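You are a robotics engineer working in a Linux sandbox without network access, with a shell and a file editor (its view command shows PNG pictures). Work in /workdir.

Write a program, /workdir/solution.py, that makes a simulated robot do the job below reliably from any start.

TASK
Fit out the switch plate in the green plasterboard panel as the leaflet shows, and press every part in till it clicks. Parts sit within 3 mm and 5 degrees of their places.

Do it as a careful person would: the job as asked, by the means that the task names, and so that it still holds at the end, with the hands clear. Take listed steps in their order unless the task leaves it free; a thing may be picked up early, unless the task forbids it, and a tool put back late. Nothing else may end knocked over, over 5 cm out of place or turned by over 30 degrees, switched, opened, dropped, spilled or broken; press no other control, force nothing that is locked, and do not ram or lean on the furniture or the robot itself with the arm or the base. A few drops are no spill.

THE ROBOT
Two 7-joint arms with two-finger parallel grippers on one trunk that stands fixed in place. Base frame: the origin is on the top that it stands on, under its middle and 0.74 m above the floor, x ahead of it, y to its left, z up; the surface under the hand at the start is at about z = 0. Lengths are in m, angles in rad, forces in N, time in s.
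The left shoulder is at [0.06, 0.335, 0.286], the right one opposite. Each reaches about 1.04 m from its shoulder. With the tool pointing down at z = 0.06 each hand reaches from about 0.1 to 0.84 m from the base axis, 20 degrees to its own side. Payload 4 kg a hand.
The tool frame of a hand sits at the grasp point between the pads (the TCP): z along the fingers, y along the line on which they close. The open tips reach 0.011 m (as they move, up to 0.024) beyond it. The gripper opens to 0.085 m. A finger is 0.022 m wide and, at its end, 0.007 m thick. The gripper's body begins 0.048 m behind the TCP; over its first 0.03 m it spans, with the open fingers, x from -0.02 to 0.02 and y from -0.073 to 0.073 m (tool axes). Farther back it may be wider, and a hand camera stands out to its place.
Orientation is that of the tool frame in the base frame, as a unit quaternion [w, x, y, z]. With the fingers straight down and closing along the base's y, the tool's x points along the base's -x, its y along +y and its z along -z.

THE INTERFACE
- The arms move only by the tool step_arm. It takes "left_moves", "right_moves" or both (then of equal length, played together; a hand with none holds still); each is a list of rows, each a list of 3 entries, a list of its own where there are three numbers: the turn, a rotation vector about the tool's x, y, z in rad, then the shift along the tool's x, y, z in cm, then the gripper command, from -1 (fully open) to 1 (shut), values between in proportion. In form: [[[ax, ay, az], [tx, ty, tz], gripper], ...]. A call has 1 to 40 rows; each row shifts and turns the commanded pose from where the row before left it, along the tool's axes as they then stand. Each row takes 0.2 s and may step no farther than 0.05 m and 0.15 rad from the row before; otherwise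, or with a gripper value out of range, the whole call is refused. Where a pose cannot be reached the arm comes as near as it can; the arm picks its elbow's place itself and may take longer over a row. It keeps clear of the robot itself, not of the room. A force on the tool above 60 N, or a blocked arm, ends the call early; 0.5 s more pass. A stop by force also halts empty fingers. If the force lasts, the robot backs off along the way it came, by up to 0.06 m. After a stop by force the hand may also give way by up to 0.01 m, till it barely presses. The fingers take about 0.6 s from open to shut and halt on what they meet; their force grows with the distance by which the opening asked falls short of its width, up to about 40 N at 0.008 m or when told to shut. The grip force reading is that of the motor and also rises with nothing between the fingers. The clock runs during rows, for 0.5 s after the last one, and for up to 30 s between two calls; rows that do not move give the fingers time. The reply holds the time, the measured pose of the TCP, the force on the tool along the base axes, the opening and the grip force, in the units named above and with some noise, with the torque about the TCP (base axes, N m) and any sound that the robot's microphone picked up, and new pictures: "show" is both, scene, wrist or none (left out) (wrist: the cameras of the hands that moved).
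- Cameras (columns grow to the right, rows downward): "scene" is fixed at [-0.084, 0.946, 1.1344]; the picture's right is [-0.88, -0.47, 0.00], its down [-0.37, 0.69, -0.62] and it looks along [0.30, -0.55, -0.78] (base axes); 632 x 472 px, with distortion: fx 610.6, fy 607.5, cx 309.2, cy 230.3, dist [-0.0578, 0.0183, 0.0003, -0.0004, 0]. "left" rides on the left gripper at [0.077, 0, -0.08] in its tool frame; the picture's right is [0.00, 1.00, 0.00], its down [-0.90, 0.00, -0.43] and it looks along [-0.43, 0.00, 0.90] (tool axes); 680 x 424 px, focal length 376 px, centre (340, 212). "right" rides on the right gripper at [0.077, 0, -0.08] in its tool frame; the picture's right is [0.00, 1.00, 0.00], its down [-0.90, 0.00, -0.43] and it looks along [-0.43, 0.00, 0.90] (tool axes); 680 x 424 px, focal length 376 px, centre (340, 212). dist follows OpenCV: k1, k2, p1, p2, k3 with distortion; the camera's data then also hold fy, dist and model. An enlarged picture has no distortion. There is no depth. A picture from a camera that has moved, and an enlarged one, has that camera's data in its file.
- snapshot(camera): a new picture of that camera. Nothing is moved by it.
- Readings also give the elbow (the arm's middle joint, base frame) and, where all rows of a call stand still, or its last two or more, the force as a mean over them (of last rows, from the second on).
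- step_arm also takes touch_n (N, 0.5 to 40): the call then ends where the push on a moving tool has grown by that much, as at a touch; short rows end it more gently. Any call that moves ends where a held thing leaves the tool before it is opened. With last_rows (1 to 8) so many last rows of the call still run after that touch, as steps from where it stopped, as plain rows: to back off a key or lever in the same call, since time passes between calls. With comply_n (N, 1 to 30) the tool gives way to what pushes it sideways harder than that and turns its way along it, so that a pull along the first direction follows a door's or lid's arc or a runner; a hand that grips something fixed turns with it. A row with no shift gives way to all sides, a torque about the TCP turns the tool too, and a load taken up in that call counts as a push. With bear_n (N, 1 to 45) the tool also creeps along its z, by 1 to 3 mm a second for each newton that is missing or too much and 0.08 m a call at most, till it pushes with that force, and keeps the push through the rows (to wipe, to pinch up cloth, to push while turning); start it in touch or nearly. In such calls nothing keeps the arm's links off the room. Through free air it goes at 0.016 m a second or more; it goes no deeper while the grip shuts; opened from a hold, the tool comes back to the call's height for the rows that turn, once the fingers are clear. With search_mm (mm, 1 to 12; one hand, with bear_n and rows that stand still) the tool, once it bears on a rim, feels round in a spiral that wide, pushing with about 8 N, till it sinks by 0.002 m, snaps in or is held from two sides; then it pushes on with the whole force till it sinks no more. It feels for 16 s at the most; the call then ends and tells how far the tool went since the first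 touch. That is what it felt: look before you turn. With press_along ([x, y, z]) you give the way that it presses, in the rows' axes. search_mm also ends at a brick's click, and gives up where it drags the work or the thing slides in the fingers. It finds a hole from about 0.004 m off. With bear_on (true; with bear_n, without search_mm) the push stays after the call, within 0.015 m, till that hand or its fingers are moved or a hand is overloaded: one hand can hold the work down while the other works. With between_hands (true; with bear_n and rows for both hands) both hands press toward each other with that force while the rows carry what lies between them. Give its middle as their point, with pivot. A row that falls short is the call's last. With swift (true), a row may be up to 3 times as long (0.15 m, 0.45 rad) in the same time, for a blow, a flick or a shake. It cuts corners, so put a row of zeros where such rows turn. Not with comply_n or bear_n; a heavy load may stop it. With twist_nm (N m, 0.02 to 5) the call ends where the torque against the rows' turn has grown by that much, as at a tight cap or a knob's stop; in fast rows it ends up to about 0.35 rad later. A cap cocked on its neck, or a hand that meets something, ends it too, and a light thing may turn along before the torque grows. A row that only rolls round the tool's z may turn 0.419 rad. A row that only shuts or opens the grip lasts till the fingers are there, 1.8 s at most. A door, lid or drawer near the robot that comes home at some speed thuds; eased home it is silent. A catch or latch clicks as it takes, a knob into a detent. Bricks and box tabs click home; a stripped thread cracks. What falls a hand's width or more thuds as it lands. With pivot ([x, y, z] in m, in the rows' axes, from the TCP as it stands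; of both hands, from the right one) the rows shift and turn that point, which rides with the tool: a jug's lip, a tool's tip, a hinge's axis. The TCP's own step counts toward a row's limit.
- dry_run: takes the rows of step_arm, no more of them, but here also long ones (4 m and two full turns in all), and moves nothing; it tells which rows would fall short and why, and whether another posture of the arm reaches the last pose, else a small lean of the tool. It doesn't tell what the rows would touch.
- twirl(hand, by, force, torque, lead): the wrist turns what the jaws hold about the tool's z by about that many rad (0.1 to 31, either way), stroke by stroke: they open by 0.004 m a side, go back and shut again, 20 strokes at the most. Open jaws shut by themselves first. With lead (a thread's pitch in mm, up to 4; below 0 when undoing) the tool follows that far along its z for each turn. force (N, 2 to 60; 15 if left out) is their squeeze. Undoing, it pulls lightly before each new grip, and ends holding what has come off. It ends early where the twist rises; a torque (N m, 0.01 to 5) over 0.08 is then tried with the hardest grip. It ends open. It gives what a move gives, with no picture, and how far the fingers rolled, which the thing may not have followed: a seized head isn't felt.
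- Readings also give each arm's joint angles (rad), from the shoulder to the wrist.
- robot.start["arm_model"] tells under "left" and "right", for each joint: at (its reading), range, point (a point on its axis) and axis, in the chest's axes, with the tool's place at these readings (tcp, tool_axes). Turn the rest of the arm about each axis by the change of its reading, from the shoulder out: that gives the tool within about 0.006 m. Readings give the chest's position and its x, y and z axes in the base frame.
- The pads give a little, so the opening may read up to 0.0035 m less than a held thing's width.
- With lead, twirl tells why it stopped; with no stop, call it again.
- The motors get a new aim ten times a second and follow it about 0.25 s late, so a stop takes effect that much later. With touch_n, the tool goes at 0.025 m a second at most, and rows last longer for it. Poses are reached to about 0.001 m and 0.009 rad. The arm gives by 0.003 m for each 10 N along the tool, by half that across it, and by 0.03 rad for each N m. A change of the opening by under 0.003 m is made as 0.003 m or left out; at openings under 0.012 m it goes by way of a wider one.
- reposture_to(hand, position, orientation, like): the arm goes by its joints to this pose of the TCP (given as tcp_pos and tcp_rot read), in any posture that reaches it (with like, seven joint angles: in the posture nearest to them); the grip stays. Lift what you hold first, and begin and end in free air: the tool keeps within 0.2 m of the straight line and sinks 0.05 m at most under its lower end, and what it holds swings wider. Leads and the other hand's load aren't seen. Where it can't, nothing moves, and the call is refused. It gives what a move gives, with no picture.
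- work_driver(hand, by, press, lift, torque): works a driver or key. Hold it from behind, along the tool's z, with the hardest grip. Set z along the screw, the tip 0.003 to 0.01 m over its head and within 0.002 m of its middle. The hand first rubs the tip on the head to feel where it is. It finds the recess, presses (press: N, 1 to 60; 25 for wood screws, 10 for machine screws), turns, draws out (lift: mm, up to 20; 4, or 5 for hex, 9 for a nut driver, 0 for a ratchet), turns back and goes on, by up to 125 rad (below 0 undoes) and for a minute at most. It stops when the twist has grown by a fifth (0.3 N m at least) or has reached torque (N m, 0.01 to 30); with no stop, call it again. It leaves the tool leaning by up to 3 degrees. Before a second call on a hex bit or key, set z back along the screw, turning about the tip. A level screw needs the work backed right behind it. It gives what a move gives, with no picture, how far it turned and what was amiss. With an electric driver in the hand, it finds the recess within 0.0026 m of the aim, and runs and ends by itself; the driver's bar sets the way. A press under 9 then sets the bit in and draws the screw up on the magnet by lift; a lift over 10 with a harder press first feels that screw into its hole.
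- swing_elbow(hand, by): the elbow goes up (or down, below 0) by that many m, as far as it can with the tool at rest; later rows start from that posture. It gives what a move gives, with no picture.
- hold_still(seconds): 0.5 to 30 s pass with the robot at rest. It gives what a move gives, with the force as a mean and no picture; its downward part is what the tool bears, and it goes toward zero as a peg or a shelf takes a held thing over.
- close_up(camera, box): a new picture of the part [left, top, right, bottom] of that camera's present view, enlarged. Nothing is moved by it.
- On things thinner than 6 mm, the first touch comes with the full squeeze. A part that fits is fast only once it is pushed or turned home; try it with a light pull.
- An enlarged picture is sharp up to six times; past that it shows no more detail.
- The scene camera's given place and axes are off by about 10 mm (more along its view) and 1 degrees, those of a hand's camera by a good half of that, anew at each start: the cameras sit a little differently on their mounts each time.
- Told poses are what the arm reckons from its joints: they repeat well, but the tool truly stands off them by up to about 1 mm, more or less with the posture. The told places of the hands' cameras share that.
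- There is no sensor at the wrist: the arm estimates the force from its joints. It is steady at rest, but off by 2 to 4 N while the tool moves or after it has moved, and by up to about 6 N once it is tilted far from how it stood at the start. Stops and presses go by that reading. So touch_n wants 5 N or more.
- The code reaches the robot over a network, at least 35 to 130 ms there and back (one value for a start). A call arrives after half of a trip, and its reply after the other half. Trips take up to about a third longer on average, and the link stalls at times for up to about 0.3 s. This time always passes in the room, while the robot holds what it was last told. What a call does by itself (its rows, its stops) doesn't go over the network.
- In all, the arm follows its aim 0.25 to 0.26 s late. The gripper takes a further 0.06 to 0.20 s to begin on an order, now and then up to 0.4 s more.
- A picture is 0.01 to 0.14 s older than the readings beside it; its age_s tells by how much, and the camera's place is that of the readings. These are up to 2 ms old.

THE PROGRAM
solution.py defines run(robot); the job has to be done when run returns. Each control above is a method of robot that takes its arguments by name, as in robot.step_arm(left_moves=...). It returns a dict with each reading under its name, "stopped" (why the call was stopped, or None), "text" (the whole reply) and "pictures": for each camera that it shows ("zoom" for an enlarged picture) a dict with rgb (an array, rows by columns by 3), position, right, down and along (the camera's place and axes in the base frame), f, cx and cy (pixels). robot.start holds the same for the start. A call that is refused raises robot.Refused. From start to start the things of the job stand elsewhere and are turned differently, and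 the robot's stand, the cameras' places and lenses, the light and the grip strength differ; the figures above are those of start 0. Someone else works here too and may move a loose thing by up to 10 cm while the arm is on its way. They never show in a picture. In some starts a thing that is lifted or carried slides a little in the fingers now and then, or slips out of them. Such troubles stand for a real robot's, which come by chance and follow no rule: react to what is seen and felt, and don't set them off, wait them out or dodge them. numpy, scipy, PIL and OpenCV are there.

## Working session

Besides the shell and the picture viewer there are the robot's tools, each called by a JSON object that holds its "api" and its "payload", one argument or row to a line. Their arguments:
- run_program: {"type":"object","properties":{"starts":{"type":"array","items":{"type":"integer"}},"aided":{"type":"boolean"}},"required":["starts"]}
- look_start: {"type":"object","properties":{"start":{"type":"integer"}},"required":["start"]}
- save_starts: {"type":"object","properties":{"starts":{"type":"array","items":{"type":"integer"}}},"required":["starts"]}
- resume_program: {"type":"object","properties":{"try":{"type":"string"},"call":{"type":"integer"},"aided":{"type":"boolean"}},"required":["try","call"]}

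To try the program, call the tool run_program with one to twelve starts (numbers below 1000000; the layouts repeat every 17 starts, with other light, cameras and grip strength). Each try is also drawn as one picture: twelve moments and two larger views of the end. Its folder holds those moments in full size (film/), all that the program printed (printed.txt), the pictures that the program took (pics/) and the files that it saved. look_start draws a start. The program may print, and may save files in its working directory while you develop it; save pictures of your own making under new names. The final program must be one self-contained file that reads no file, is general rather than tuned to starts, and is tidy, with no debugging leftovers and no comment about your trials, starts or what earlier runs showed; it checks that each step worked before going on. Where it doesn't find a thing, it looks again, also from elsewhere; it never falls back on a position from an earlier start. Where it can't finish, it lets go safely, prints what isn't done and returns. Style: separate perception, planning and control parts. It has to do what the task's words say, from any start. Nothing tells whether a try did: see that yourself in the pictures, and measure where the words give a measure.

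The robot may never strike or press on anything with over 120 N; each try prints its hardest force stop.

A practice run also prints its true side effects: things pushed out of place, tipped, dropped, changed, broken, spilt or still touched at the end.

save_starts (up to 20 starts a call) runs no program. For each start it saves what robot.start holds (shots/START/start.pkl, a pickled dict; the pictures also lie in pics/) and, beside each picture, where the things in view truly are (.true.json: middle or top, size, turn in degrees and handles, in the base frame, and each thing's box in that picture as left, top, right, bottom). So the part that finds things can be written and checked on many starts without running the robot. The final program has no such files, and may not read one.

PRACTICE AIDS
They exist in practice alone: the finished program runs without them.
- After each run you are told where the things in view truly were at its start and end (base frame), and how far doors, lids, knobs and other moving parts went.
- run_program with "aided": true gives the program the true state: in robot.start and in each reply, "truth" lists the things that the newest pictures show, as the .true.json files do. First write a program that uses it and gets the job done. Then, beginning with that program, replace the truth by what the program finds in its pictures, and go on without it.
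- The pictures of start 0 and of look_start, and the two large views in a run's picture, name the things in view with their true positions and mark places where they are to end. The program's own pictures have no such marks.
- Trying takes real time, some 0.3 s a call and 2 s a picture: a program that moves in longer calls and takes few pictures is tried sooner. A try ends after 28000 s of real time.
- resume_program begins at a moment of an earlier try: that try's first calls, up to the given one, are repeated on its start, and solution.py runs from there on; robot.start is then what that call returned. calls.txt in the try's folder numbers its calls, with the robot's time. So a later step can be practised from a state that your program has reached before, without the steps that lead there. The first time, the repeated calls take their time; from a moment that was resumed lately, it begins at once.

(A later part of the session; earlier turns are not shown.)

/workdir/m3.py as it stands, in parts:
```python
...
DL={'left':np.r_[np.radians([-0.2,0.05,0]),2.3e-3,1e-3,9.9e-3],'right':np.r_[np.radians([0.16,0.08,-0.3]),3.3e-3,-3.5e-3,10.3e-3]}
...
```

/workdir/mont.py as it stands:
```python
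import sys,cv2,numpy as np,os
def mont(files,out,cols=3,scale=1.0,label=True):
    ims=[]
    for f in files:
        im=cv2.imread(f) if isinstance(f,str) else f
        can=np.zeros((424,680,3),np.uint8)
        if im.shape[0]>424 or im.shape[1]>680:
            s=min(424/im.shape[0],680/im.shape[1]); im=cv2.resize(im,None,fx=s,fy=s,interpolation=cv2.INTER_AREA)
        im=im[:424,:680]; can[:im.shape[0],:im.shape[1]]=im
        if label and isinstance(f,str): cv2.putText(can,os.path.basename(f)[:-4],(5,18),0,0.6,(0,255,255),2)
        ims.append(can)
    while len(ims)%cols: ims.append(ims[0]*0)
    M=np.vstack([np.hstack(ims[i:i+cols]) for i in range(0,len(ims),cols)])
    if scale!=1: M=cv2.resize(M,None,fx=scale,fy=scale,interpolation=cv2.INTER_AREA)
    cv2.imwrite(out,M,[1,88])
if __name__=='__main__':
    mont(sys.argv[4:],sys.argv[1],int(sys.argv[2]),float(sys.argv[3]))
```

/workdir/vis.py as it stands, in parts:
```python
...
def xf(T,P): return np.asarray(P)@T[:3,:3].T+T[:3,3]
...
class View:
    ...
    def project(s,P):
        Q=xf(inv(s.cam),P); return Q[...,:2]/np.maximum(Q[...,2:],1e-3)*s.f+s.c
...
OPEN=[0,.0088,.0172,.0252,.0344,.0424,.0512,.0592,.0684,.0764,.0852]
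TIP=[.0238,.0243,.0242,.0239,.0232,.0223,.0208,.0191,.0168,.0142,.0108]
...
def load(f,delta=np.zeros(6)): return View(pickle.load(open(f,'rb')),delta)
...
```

View /workdir/v/covs.jpg

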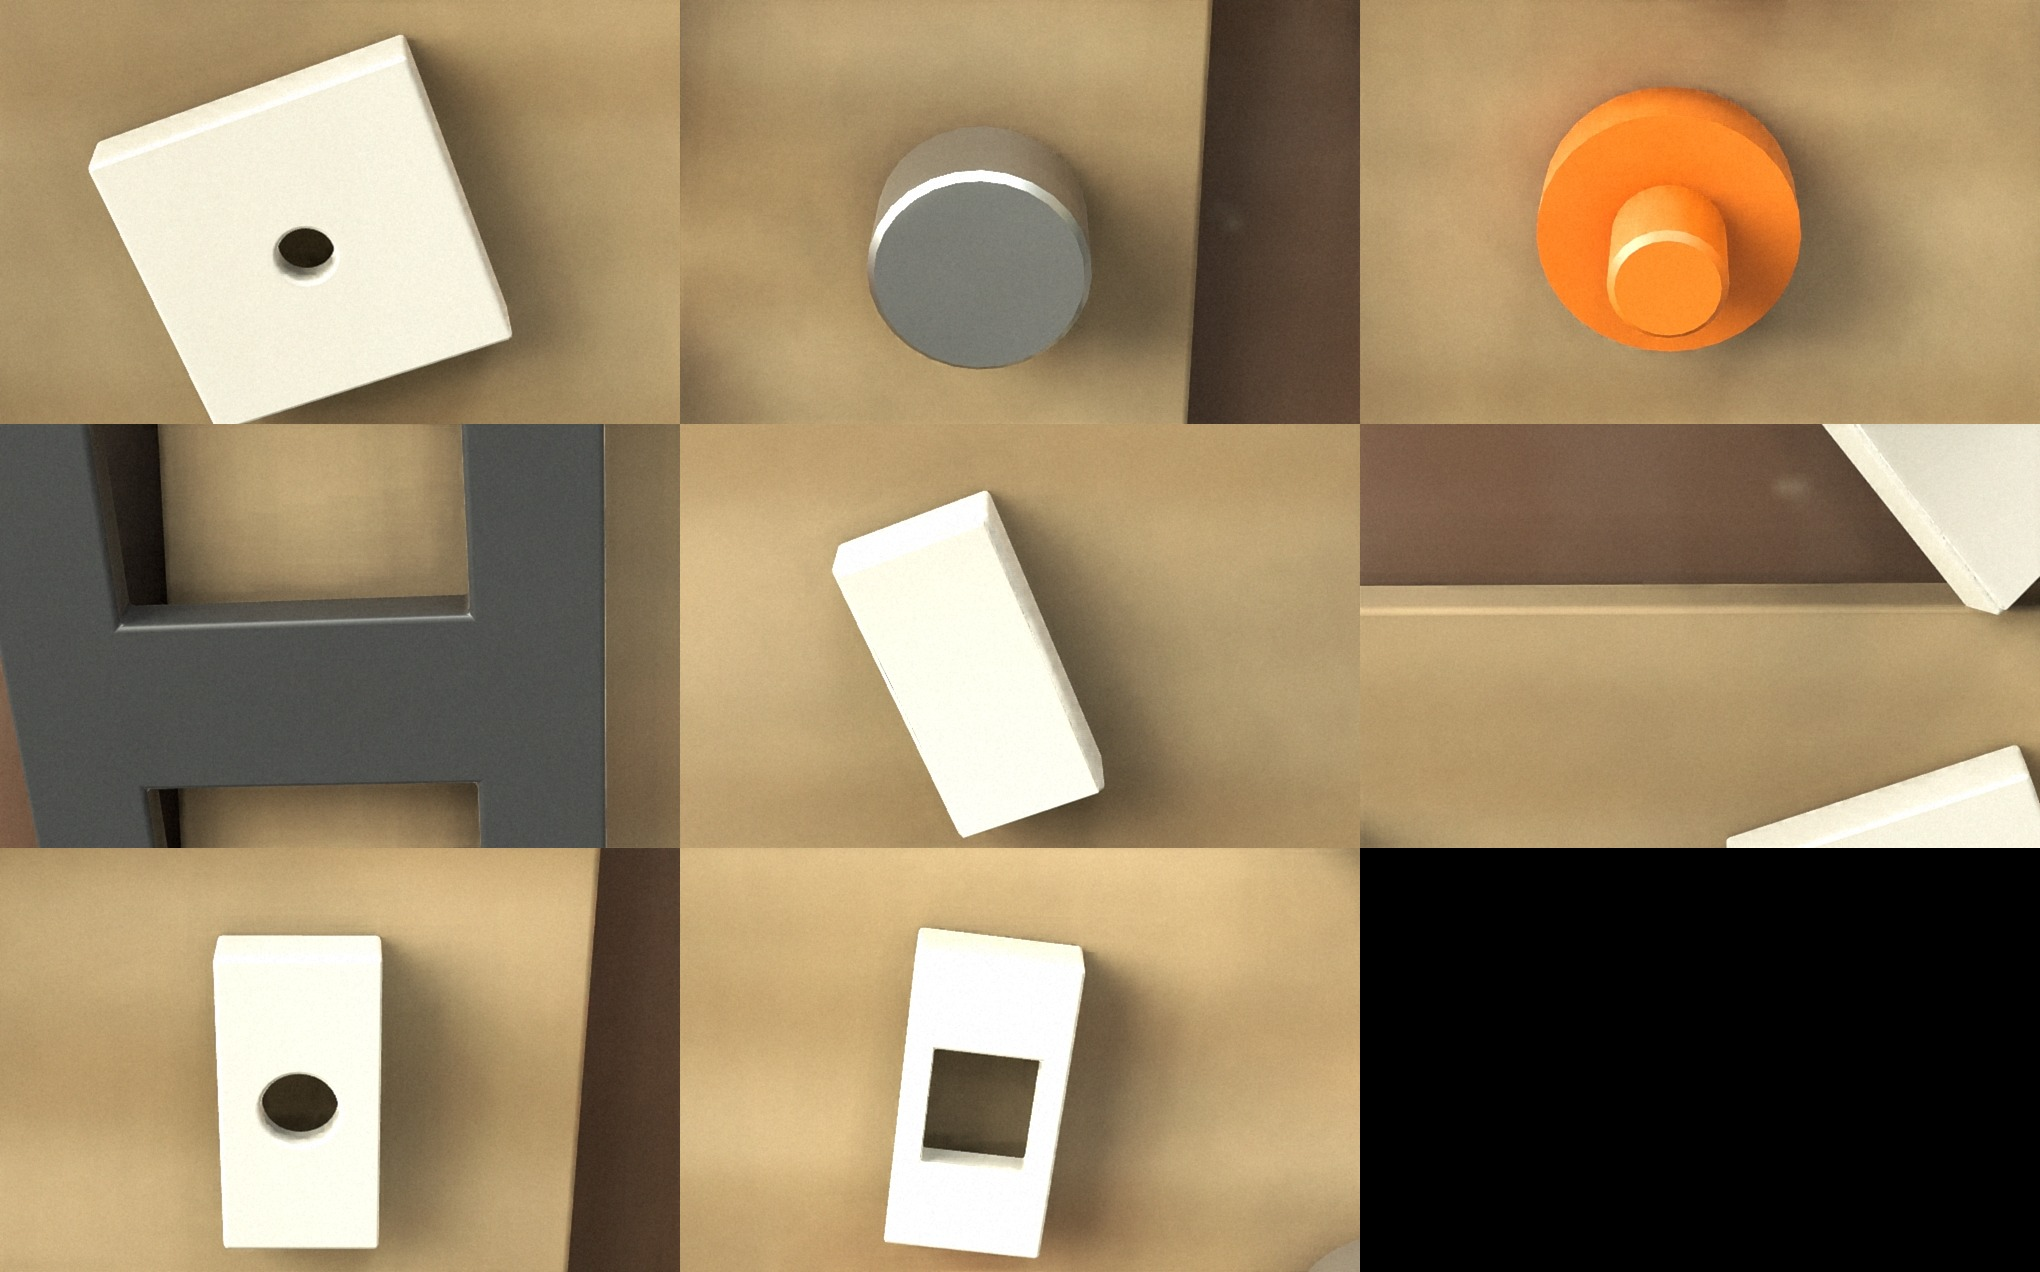

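View /workdir/v/right.jpg

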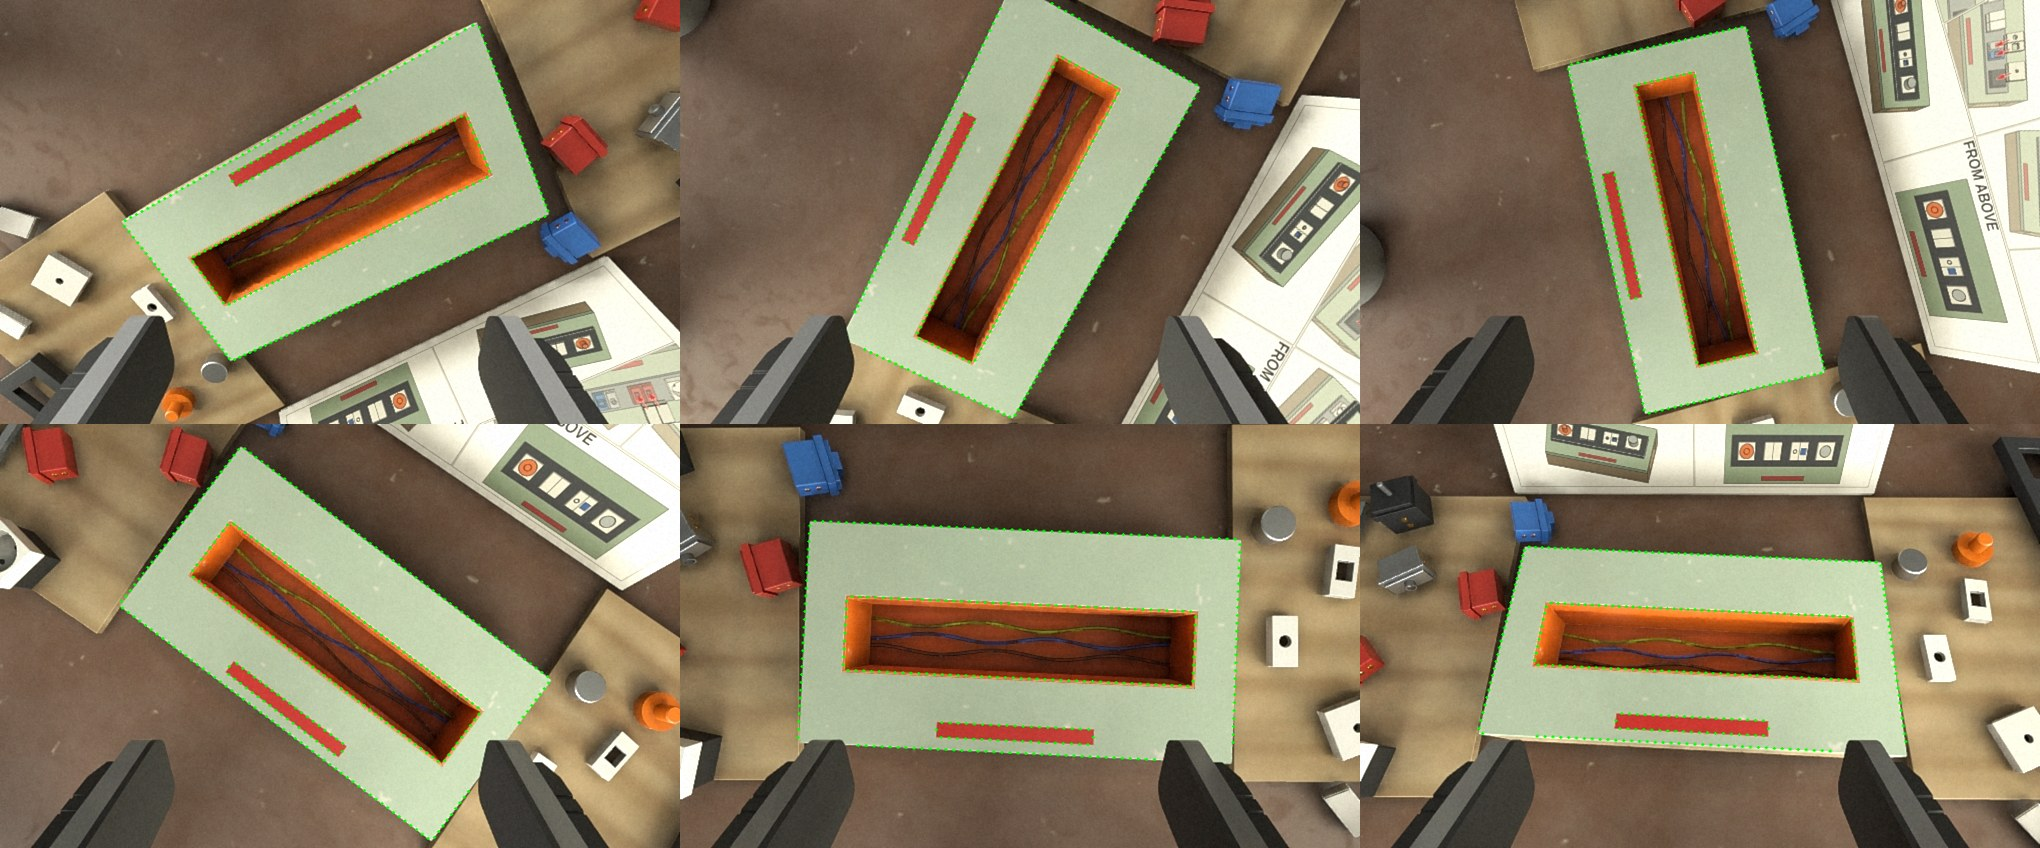

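```bash
mkdir -p /workdir/src && cd /workdir && cat > src/a_geometry.py <<'EOF'
"""Fit out the switch plate in the plasterboard panel, in the order of the leaflet.

The file has five parts: geometry, the shapes of the parts, perception, planning and control.
Poses are 4 x 4 matrices in the base frame; lengths are in m unless a table says mm.
"""
import itertools

import cv2
import numpy as np
from scipy.spatial.transform import Rotation

# ======================================================================================
# Geometry
# ======================================================================================

MM = 1e-3
UP = np.array([0.0, 0.0, 1.0])


def unit(v):
    return v / np.maximum(np.linalg.norm(v, axis=-1, keepdims=True), 1e-12)


def dot(a, b):
    return (a * b).sum(-1)


def wrap(angle):
    return (angle + np.pi) % (2 * np.pi) - np.pi


def rot(vector):
    return Rotation.from_rotvec(vector).as_matrix()


def rotvec(matrix):
    return Rotation.from_matrix(matrix).as_rotvec()


def pose(R=np.eye(3), p=(0.0, 0.0, 0.0)):
    R, p = np.asarray(R), np.asarray(p)
    T = np.zeros(np.broadcast_shapes(R.shape[:-2], p.shape[:-1]) + (4, 4))
    T[..., :3, :3], T[..., :3, 3], T[..., 3, 3] = R, p, 1.0
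    return T


def shift(x=0.0, y=0.0, z=0.0):
    return pose(p=np.stack(np.broadcast_arrays(x, y, z), -1))


def turn(axis, angle):
    angle = np.asarray(angle, float)
    vectors = angle.reshape(-1, 1) * np.eye(3)["xyz".index(axis)]
    return pose(rot(vectors).reshape(angle.shape + (3, 3)))


def inv(T):
    R = np.swapaxes(T[..., :3, :3], -1, -2)
    return pose(R, -(R @ T[..., :3, 3:])[..., 0])


def apply(T, points):
    """Points (n, 3) or one point carried by one pose or by a stack of poses."""
    points = np.asarray(points, float)
    moved = np.atleast_2d(points) @ np.swapaxes(T[..., :3, :3], -1, -2) + T[..., None, :3, 3]
    return moved[..., 0, :] if points.ndim == 1 else moved


def nudge(T, step):
    """The pose after a small turn and shift (six numbers) in its own axes."""
    return T @ pose(rot(step[:3]), step[3:6])


def raised(T, height):
    return shift(z=height) @ T


def yaw_of(T):
    return np.arctan2(T[..., 1, 0], T[..., 0, 0])


def tilt_of(T):
    return np.arccos(np.clip(T[..., 2, 2], -1, 1))


def levelled(T):
    return shift(*T[:3, 3]) @ turn("z", yaw_of(T))


def apart(A, B):
    """Distance and angle between two poses."""
    cosine = ((A[..., :3, :3] * B[..., :3, :3]).sum((-1, -2)) - 1) / 2
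    return np.linalg.norm(A[..., :3, 3] - B[..., :3, 3], axis=-1), np.arccos(np.clip(cosine, -1, 1))


def grid(*axes):
    """Every combination of the values, as one flat array for each axis."""
    return [a.ravel() for a in np.meshgrid(*axes, indexing="ij")]


FINGERS_DOWN = turn("x", np.pi)
EOF
cat > /tmp/k.py <<'EOF'
import sys,glob,pickle; sys.path.insert(0,'/workdir/src')
from a_geometry import *
UPPER,FORE,HAND=0.4208,0.3145,0.3095
def ang(a,b,ax): return np.arctan2(dot(np.cross(a,b),ax),dot(a,b))
def joints(side,T,sw=0.):
    z=T[...,:3,2]; d=T[...,:3,3]-HAND*z-[0.06,0.335*side,0.286]
    D=np.clip(np.linalg.norm(d,axis=-1,keepdims=True),0.12,0.735); e=unit(d)
    al=(UPPER**2-FORE**2+D**2)/(2*D); up=unit(UP-e[...,2:]*e)
    E=al*e+np.sqrt(UPPER**2-al**2)*(np.cos(sw)*up+np.sin(sw)*side*np.cross(up,e))
    u=unit(E); f=unit(D*e-E); n=unit(np.cross(u,f)); m=unit(np.cross(f,z))
    return np.stack([np.arccos(dot(u,f)),side*ang(n,m,f),np.arccos(dot(f,z)),side*ang(m,-T[...,:3,1],z)],-1),e,up
for f in sorted(glob.glob('/workdir/runs/00[56]*/*.pkl'))[::3]+sorted(glob.glob('/workdir/runs/010*/*.pkl'))[:20]:
    p=pickle.load(open(f,'rb')); r=p['reading']; h=p['hand']; side=1 if h=='left' else -1
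    q=r[h+'_tcp_rot']; T=pose(Rotation.from_quat(np.roll(q,-1)).as_matrix(),r[h+'_tcp_pos'])
    _,e,up=joints(side,T); E=np.array(r[h+'_elbow'])-[0.06,0.335*side,0.286]
    sw=np.arctan2(E@(side*np.cross(up,e)),E@up)
    print(f[-28:],h,'sw %.2f'%sw,r[h+'_joint angles'],np.round(joints(side,T,sw)[0],2))
EOF
python3 /tmp/k.py; python3 - <<'EOF'
import json,glob,pickle,numpy as np
for s in range(17):
    th={}
    for f in glob.glob(f'/workdir/shots/{s}/pics/*.true.json'):
        for t in json.load(open(f))['things']: th[(t['name'],tuple(t['centre']))]=t
    out=[]
    for t in th.values():
        c=t['centre']; d=np.hypot(c[0]-0.06,abs(c[1])-0.335)
        if d<0.26: out.append(f"{t['name'][:9]} d{d:.2f} t{t['tilt']}")
    print(s,len(th),out, [ (t['name'],t['centre'],t['size'],t['yaw'],t['tilt']) for t in th.values() if 'leaf' in t['name']])
EOF
```

```text
0 16 ['socket mo d0.22 t0', 'rocker d0.17 t0'] []
1 16 ['socket mo d0.17 t0', 'rocker d0.20 t36', 'rocker d0.18 t0', 'data modu d0.24 t86', 'dimmer mo d0.19 t0'] []
2 16 ['switch mo d0.21 t89', 'rocker d0.14 t0', 'aerial mo d0.21 t86'] []
3 16 ['socket mo d0.24 t0', 'rocker d0.18 t25', 'dimmer co d0.25 t0'] []
4 16 ['socket mo d0.22 t0', 'rocker d0.18 t0'] []
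5 16 ['socket mo d0.23 t0', 'rocker d0.21 t32', 'rocker d0.23 t0'] []
6 16 ['socket mo d0.21 t0', 'rocker d0.24 t0', 'switch mo d0.23 t86', 'rocker d0.21 t0', 'dimmer mo d0.14 t14'] []
7 16 ['socket mo d0.14 t15', 'rocker d0.26 t18', 'rocker d0.20 t0', 'front fra d0.26 t5'] []
8 16 ['socket mo d0.25 t0', 'switch mo d0.20 t90', 'rocker d0.24 t17', 'rocker d0.20 t22'] []
9 16 ['switch mo d0.19 t108', 'rocker d0.11 t0'] []
10 16 ['rocker d0.25 t0', 'rocker d0.25 t0', 'dimmer mo d0.18 t13'] []
11 16 ['rocker d0.15 t0'] []
12 16 ['socket mo d0.24 t0', 'rocker d0.25 t0', 'dimmer mo d0.22 t0'] []
13 16 ['socket mo d0.24 t0', 'rocker d0.25 t0', 'rocker d0.22 t0', 'dimmer mo d0.21 t0'] []
14 16 ['rocker d0.21 t19', 'aerial mo d0.19 t67'] []
15 16 ['socket mo d0.25 t0', 'rocker d0.25 t0', 'rocker d0.25 t0', 'data modu d0.24 t86'] []
16 16 ['socket mo d0.19 t16', 'switch mo d0.14 t85', 'rocker d0.20 t0', 'dimmer mo d0.25 t0', 'square ho d0.26 t0'] []Traceback (most recent call last):
  File "/tmp/k.py", line 13, in <module>
    p=pickle.load(open(f,'rb')); r=p['reading']; h=p['hand']; side=1 if h=='left' else -1
                                   ~^^^^^^^^^^^
KeyError: 'reading'
```

```bash
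cd /workdir && sed -i "s/r=p\['reading'\]; h=p\['hand'\]/r=p.get('reading'); h=p.get('hand')\n    if r is None: continue\n    pass/" /tmp/k.py && python3 /tmp/k.py
```

```text
_start3/aerial_module7_2.pkl left sw -0.87 [-2.29, -0.81, -1.873, 1.728, -0.819, 1.246, 0.143] [ 1.75 -0.85  1.24  0.12]
06_start3/data_module8_1.pkl left sw -1.12 [-1.691, -1.011, -1.67, 1.854, -1.0, 0.887, -0.098] [ 1.87 -1.01  0.88 -0.13]
_start3/dimmer_cover12_0.pkl right sw 0.83 [-0.955, 0.658, -1.67, 2.402, 0.895, 1.063, 0.845] [2.43 0.85 1.07 0.82]
_start3/dimmer_cover12_3.pkl right sw 0.07 [-0.838, 0.108, -0.518, 2.393, -0.079, 0.632, -1.759] [ 2.41 -0.08  0.63 -1.79]
6_start3/dimmer_knob14_2.pkl right sw 0.38 [-0.342, 0.595, -0.66, 1.714, 0.433, 0.979, -1.045] [ 1.73  0.44  0.99 -1.07]
_start3/dimmer_module9_1.pkl left sw -0.46 [-2.801, -0.552, -2.304, 1.906, -1.042, 1.033, 1.997] [ 1.93 -1.09  1.02  1.98]
_start3/dust_stopper15_0.pkl right sw 0.14 [-0.386, 0.44, -0.278, 1.857, 0.042, 0.812, -2.114] [ 1.87  0.06  0.81 -2.14]
_start3/dust_stopper15_3.pkl right sw 0.77 [-0.621, 0.761, -1.196, 1.824, 0.894, 1.168, 1.173] [1.85 0.88 1.18 1.15]
start3/front_frame13_0e1.pkl right sw 0.17 [-0.745, 0.419, -0.356, 1.738, 0.063, 0.965, -2.087] [ 1.76  0.08  0.96 -2.12]
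start3/front_frame13_1e1.pkl right sw 0.20 [-0.339, 0.365, -0.496, 1.922, 0.803, 0.89, -1.717] [ 1.94  0.81  0.91 -1.74]
start3/front_frame13_2e1.pkl right sw 0.68 [-0.733, 0.77, -0.967, 1.388, 0.63, 1.307, 0.157] [1.41 0.63 1.31 0.14]
start3/front_frame13_3e1.pkl right sw 0.86 [-0.833, 0.78, -1.304, 1.703, 0.883, 1.328, 1.155] [1.73 0.87 1.34 1.13]
006_start3/left_boxend_2.pkl left sw 0.22 [0.141, 0.36, -0.572, 2.051, 0.22, 0.606, 0.162] [2.06 0.24 0.61 0.13]
/006_start3/left_fing_-1.pkl left sw -0.08 [0.993, 0.344, 0.229, 1.539, -0.075, 1.269, -2.754] [ 1.52 -0.07  1.27 -2.77]
s/006_start3/left_fing_1.pkl left sw -0.08 [0.993, 0.344, 0.229, 1.539, -0.075, 1.269, -2.754] [ 1.52 -0.07  1.27 -2.77]
06_start3/left_fingz_0.5.pkl left sw -0.08 [0.993, 0.344, 0.229, 1.539, -0.075, 1.269, -2.754] [ 1.52 -0.07  1.27 -2.77]
/006_start3/left_panel_0.pkl left sw 0.23 [0.682, 0.506, -0.368, 1.272, 0.077, 1.398, 1.58] [1.27 0.09 1.4  1.56]
/006_start3/left_panel_3.pkl left sw 0.03 [0.908, 0.145, -0.11, 1.887, 0.305, 0.714, -0.604] [ 1.88  0.33  0.72 -0.63]
/006_start3/left_panel_6.pkl left sw 0.14 [0.731, 0.517, -0.202, 1.26, 0.187, 1.314, -0.941] [ 1.25  0.21  1.32 -0.96]
/006_start3/left_panel_9.pkl left sw -0.08 [0.993, 0.344, 0.23, 1.539, -0.075, 1.269, -2.754] [ 1.52 -0.07  1.27 -2.78]
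06_start3/right_boxend_2.pkl right sw -0.40 [1.347, 0.747, 0.604, 1.374, -0.223, 1.192, -1.775] [ 1.34 -0.21  1.2  -1.8 ]
006_start3/right_fing_-1.pkl right sw -0.19 [1.258, 0.206, 0.771, 1.777, -0.154, 1.22, -2.443] [ 1.75 -0.16  1.22 -2.46]
/006_start3/right_fing_1.pkl right sw -0.19 [1.258, 0.206, 0.771, 1.777, -0.154, 1.22, -2.443] [ 1.75 -0.16  1.22 -2.46]
6_start3/right_fingz_0.5.pkl right sw -0.19 [1.258, 0.206, 0.771, 1.777, -0.154, 1.22, -2.443] [ 1.75 -0.16  1.22 -2.46]
006_start3/right_panel_0.pkl right sw -0.42 [1.429, 0.396, 1.009, 1.592, -0.422, 1.408, 2.238] [ 1.55 -0.43  1.41  2.21]
006_start3/right_panel_3.pkl right sw 0.08 [1.494, -0.091, 0.67, 2.11, 0.246, 0.675, -0.374] [ 2.08  0.26  0.68 -0.41]
006_start3/right_panel_6.pkl right sw -0.13 [0.944, 0.332, 0.365, 1.557, -0.068, 1.19, -0.579] [ 1.54 -0.06  1.19 -0.6 ]
006_start3/right_panel_9.pkl right sw -0.19 [1.26, 0.204, 0.771, 1.777, -0.154, 1.22, -2.445] [ 1.75 -0.15  1.22 -2.47]
uns/006_start3/rocker4_2.pkl right sw -0.15 [0.058, 0.236, 0.616, 2.222, -0.202, 0.737, -0.377] [ 2.21 -0.2   0.73 -0.41]
uns/006_start3/rocker6_1.pkl right sw -0.34 [-1.688, -0.22, -1.251, 2.531, -0.349, 0.642, 1.227] [ 2.56 -0.38  0.64  1.19]
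rt3/round_hole_cover10_0.pkl right sw 0.98 [-0.653, 0.824, -1.573, 2.203, 1.011, 1.213, 0.908] [2.23 0.98 1.22 0.89]
rt3/round_hole_cover10_3.pkl right sw 0.20 [-0.59, 0.297, -0.627, 2.189, 0.126, 0.679, -2.056] [ 2.21  0.13  0.68 -2.09]
_start3/socket_module2_2.pkl left sw -0.23 [-1.95, -0.192, -2.204, 2.253, -0.218, 0.789, 1.012] [ 2.27 -0.27  0.79  0.98]
t3/square_hole_cover11_1.pkl right sw 0.19 [-0.007, 0.339, -0.517, 2.264, 1.025, 0.723, -2.124] [ 2.27  1.02  0.74 -2.14]
_start3/support_frame1_0.pkl left sw 0.10 [-0.183, 0.175, -0.459, 2.079, 0.222, 0.881, 1.768] [2.09 0.23 0.88 1.74]
_start3/support_frame1_1.pkl left sw 0.03 [-0.651, 0.113, -0.147, 2.218, -0.607, 0.773, 1.707] [ 2.23 -0.6   0.76  1.68]
_start3/support_frame1_2.pkl left sw -0.01 [-0.08, 0.328, 0.054, 1.808, -0.016, 1.007, -0.588] [ 1.81 -0.01  1.   -0.61]
_start3/support_frame1_3.pkl left sw -0.06 [-0.047, 0.175, 0.325, 2.065, -0.201, 0.897, -1.632] [ 2.06 -0.2   0.89 -1.66]
_start3/switch_module3_0.pkl left sw -0.26 [-2.192, -0.262, -2.358, 2.217, -0.166, 0.681, 2.334] [ 2.23 -0.22  0.68  2.3 ]
_start3/switch_module3_3.pkl left sw -1.13 [-2.204, -0.883, -1.405, 2.182, -0.976, 1.389, -0.677] [ 2.21 -1.01  1.38 -0.7 ]
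_start3/switch_module5_2.pkl left sw -0.84 [-2.098, -0.792, -1.906, 1.726, -0.798, 1.218, 0.115] [ 1.75 -0.83  1.21  0.09]
ns/010_start3/01_support.pkl left sw -0.05 [1.293, 0.442, 0.159, 1.85, 0.513, 0.742, -1.517] [ 1.83  0.53  0.76 -1.54]
/runs/010_start3/02_held.pkl left sw 0.01 [0.356, 0.068, -0.028, 2.33, 0.005, 0.742, -0.187] [ 2.33  0.01  0.74 -0.22]
/runs/010_start3/03_held.pkl left sw 0.19 [0.468, 0.529, -0.333, 1.815, 0.232, 0.838, 0.702] [1.81 0.25 0.85 0.67]
r/runs/010_start3/04_tgt.pkl left sw 0.19 [0.468, 0.529, -0.333, 1.815, 0.232, 0.838, 0.702] [1.81 0.25 0.85 0.67]
uns/010_start3/05_socket.pkl left sw -0.08 [1.29, 0.278, 0.307, 2.166, 0.595, 0.538, -1.491] [ 2.14  0.61  0.55 -1.52]
uns/010_start3/06_socket.pkl left sw -0.12 [0.857, 0.429, 0.284, 1.772, -0.143, 0.963, -1.511] [ 1.75 -0.13  0.97 -1.54]
/runs/010_start3/07_held.pkl left sw 0.17 [-0.047, 0.606, -0.265, 1.548, 0.168, 1.011, 0.963] [1.56 0.18 1.01 0.94]
/runs/010_start3/08_held.pkl left sw 0.28 [0.826, 0.846, -0.342, 1.216, 0.29, 1.131, 0.435] [1.21 0.31 1.15 0.42]
r/runs/010_start3/09_tgt.pkl left sw 0.28 [0.826, 0.846, -0.342, 1.216, 0.29, 1.131, 0.435] [1.21 0.31 1.15 0.42]
uns/010_start3/10_dimmer.pkl left sw -0.17 [1.452, 0.641, 0.298, 1.531, 0.325, 0.859, -1.417] [ 1.51  0.35  0.87 -1.44]
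uns/010_start3/11_dimmer.pkl left sw -0.19 [1.114, 0.747, 0.302, 1.194, -0.213, 1.234, -1.817] [ 1.16 -0.19  1.24 -1.84]
/runs/010_start3/12_held.pkl left sw 0.13 [0.286, 0.393, -0.286, 2.185, 1.026, 0.593, 1.204] [2.19 1.03 0.61 1.18]
/runs/010_start3/13_held.pkl left sw 1.21 [-1.573, 1.396, -1.222, 2.028, 0.288, 0.719, 1.604] [2.07 0.3  0.71 1.57]
uns/010_start3/14_aerial.pkl left sw 0.06 [-0.489, 0.119, -0.387, 2.527, -0.211, 0.065, 0.323] [2.54 0.07 0.06 0.01]
uns/010_start3/15_aerial.pkl left sw -0.04 [0.005, 0.354, 0.143, 1.986, -0.075, 0.815, -0.817] [ 1.98 -0.06  0.81 -0.85]
/runs/010_start3/16_held.pkl left sw 0.19 [-0.426, 0.372, -0.463, 1.99, 0.209, 0.836, 1.047] [2.   0.22 0.84 1.01]
/runs/010_start3/17_held.pkl left sw 0.39 [0.604, 0.756, -0.531, 1.48, 0.433, 1.035, 0.377] [1.48 0.45 1.05 0.35]
r/runs/010_start3/18_tgt.pkl left sw 0.39 [0.604, 0.756, -0.531, 1.48, 0.433, 1.035, 0.377] [1.48 0.45 1.05 0.35]
uns/010_start3/19_aerial.pkl left sw -0.03 [1.267, 0.485, 0.086, 1.799, 0.56, 0.763, -1.583] [ 1.78  0.58  0.78 -1.6 ]
uns/010_start3/20_aerial.pkl left sw -0.04 [0.923, 0.595, 0.094, 1.463, -0.056, 1.082, -1.82] [ 1.45 -0.04  1.09 -1.85]
```

```bash
cd /workdir && python3 - <<'EOF'
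import sys; sys.path.insert(0,'.')
from vis import *
from m3 import DL
from mont import mont
ims=[]
for f in ['runs/006_start3/left_fing_-1','runs/006_start3/left_fing_1','runs/010_start3/04_tgt','runs/010_start3/18_tgt']:
    v=load(f+'.pkl',DL['left']); im=v.rgb[:,:,::-1].copy(); w=v.opening; t=np.interp(w,OPEN,TIP)
    for back in (0,10,20,30,40,50):
        for out in (0,7.5,15,22.5,30):
            for x in (11,):
                u=v.project(xf(v.tool,[x*MM,w/2+out*MM,t-back*MM])); cv2.circle(im,(int(u[0]),int(u[1])),2,(0,255,0),-1)
    ims.append(im)
mont(ims,'v/a.jpg',2,1.0)
EOF
ls runs/006_start3 | grep -v -e module -e cover -e rocker -e knob -e stopper -e frame -e pkl | tr '\n' ' '
```

```text
calls.txt film film.png left_boxend_0.png left_boxend_1.png left_boxend_2.png left_boxend_3.png left_fing_-0.5.png left_fing_-1.png left_fing_0.5.png left_fing_0.png left_fing_1.png left_fingz_-0.5.png left_fingz_-1.png left_fingz_0.5.png left_fingz_0.png left_fingz_1.png left_panel_0.png left_panel_1.png left_panel_2.png left_panel_3.png left_panel_4.png left_panel_5.png left_panel_6.png left_panel_7.png left_panel_8.png left_panel_9.png pics printed.txt right_boxend_0.png right_boxend_1.png right_boxend_2.png right_boxend_3.png right_fing_-0.5.png right_fing_-1.png right_fing_0.5.png right_fing_0.png right_fing_1.png right_fingz_-0.5.png right_fingz_-1.png right_fingz_0.5.png right_fingz_0.png right_fingz_1.png right_panel_0.png right_panel_1.png right_panel_2.png right_panel_3.png right_panel_4.png right_panel_5.png right_panel_6.png right_panel_7.png right_panel_8.png right_panel_9.png solution.py 
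```

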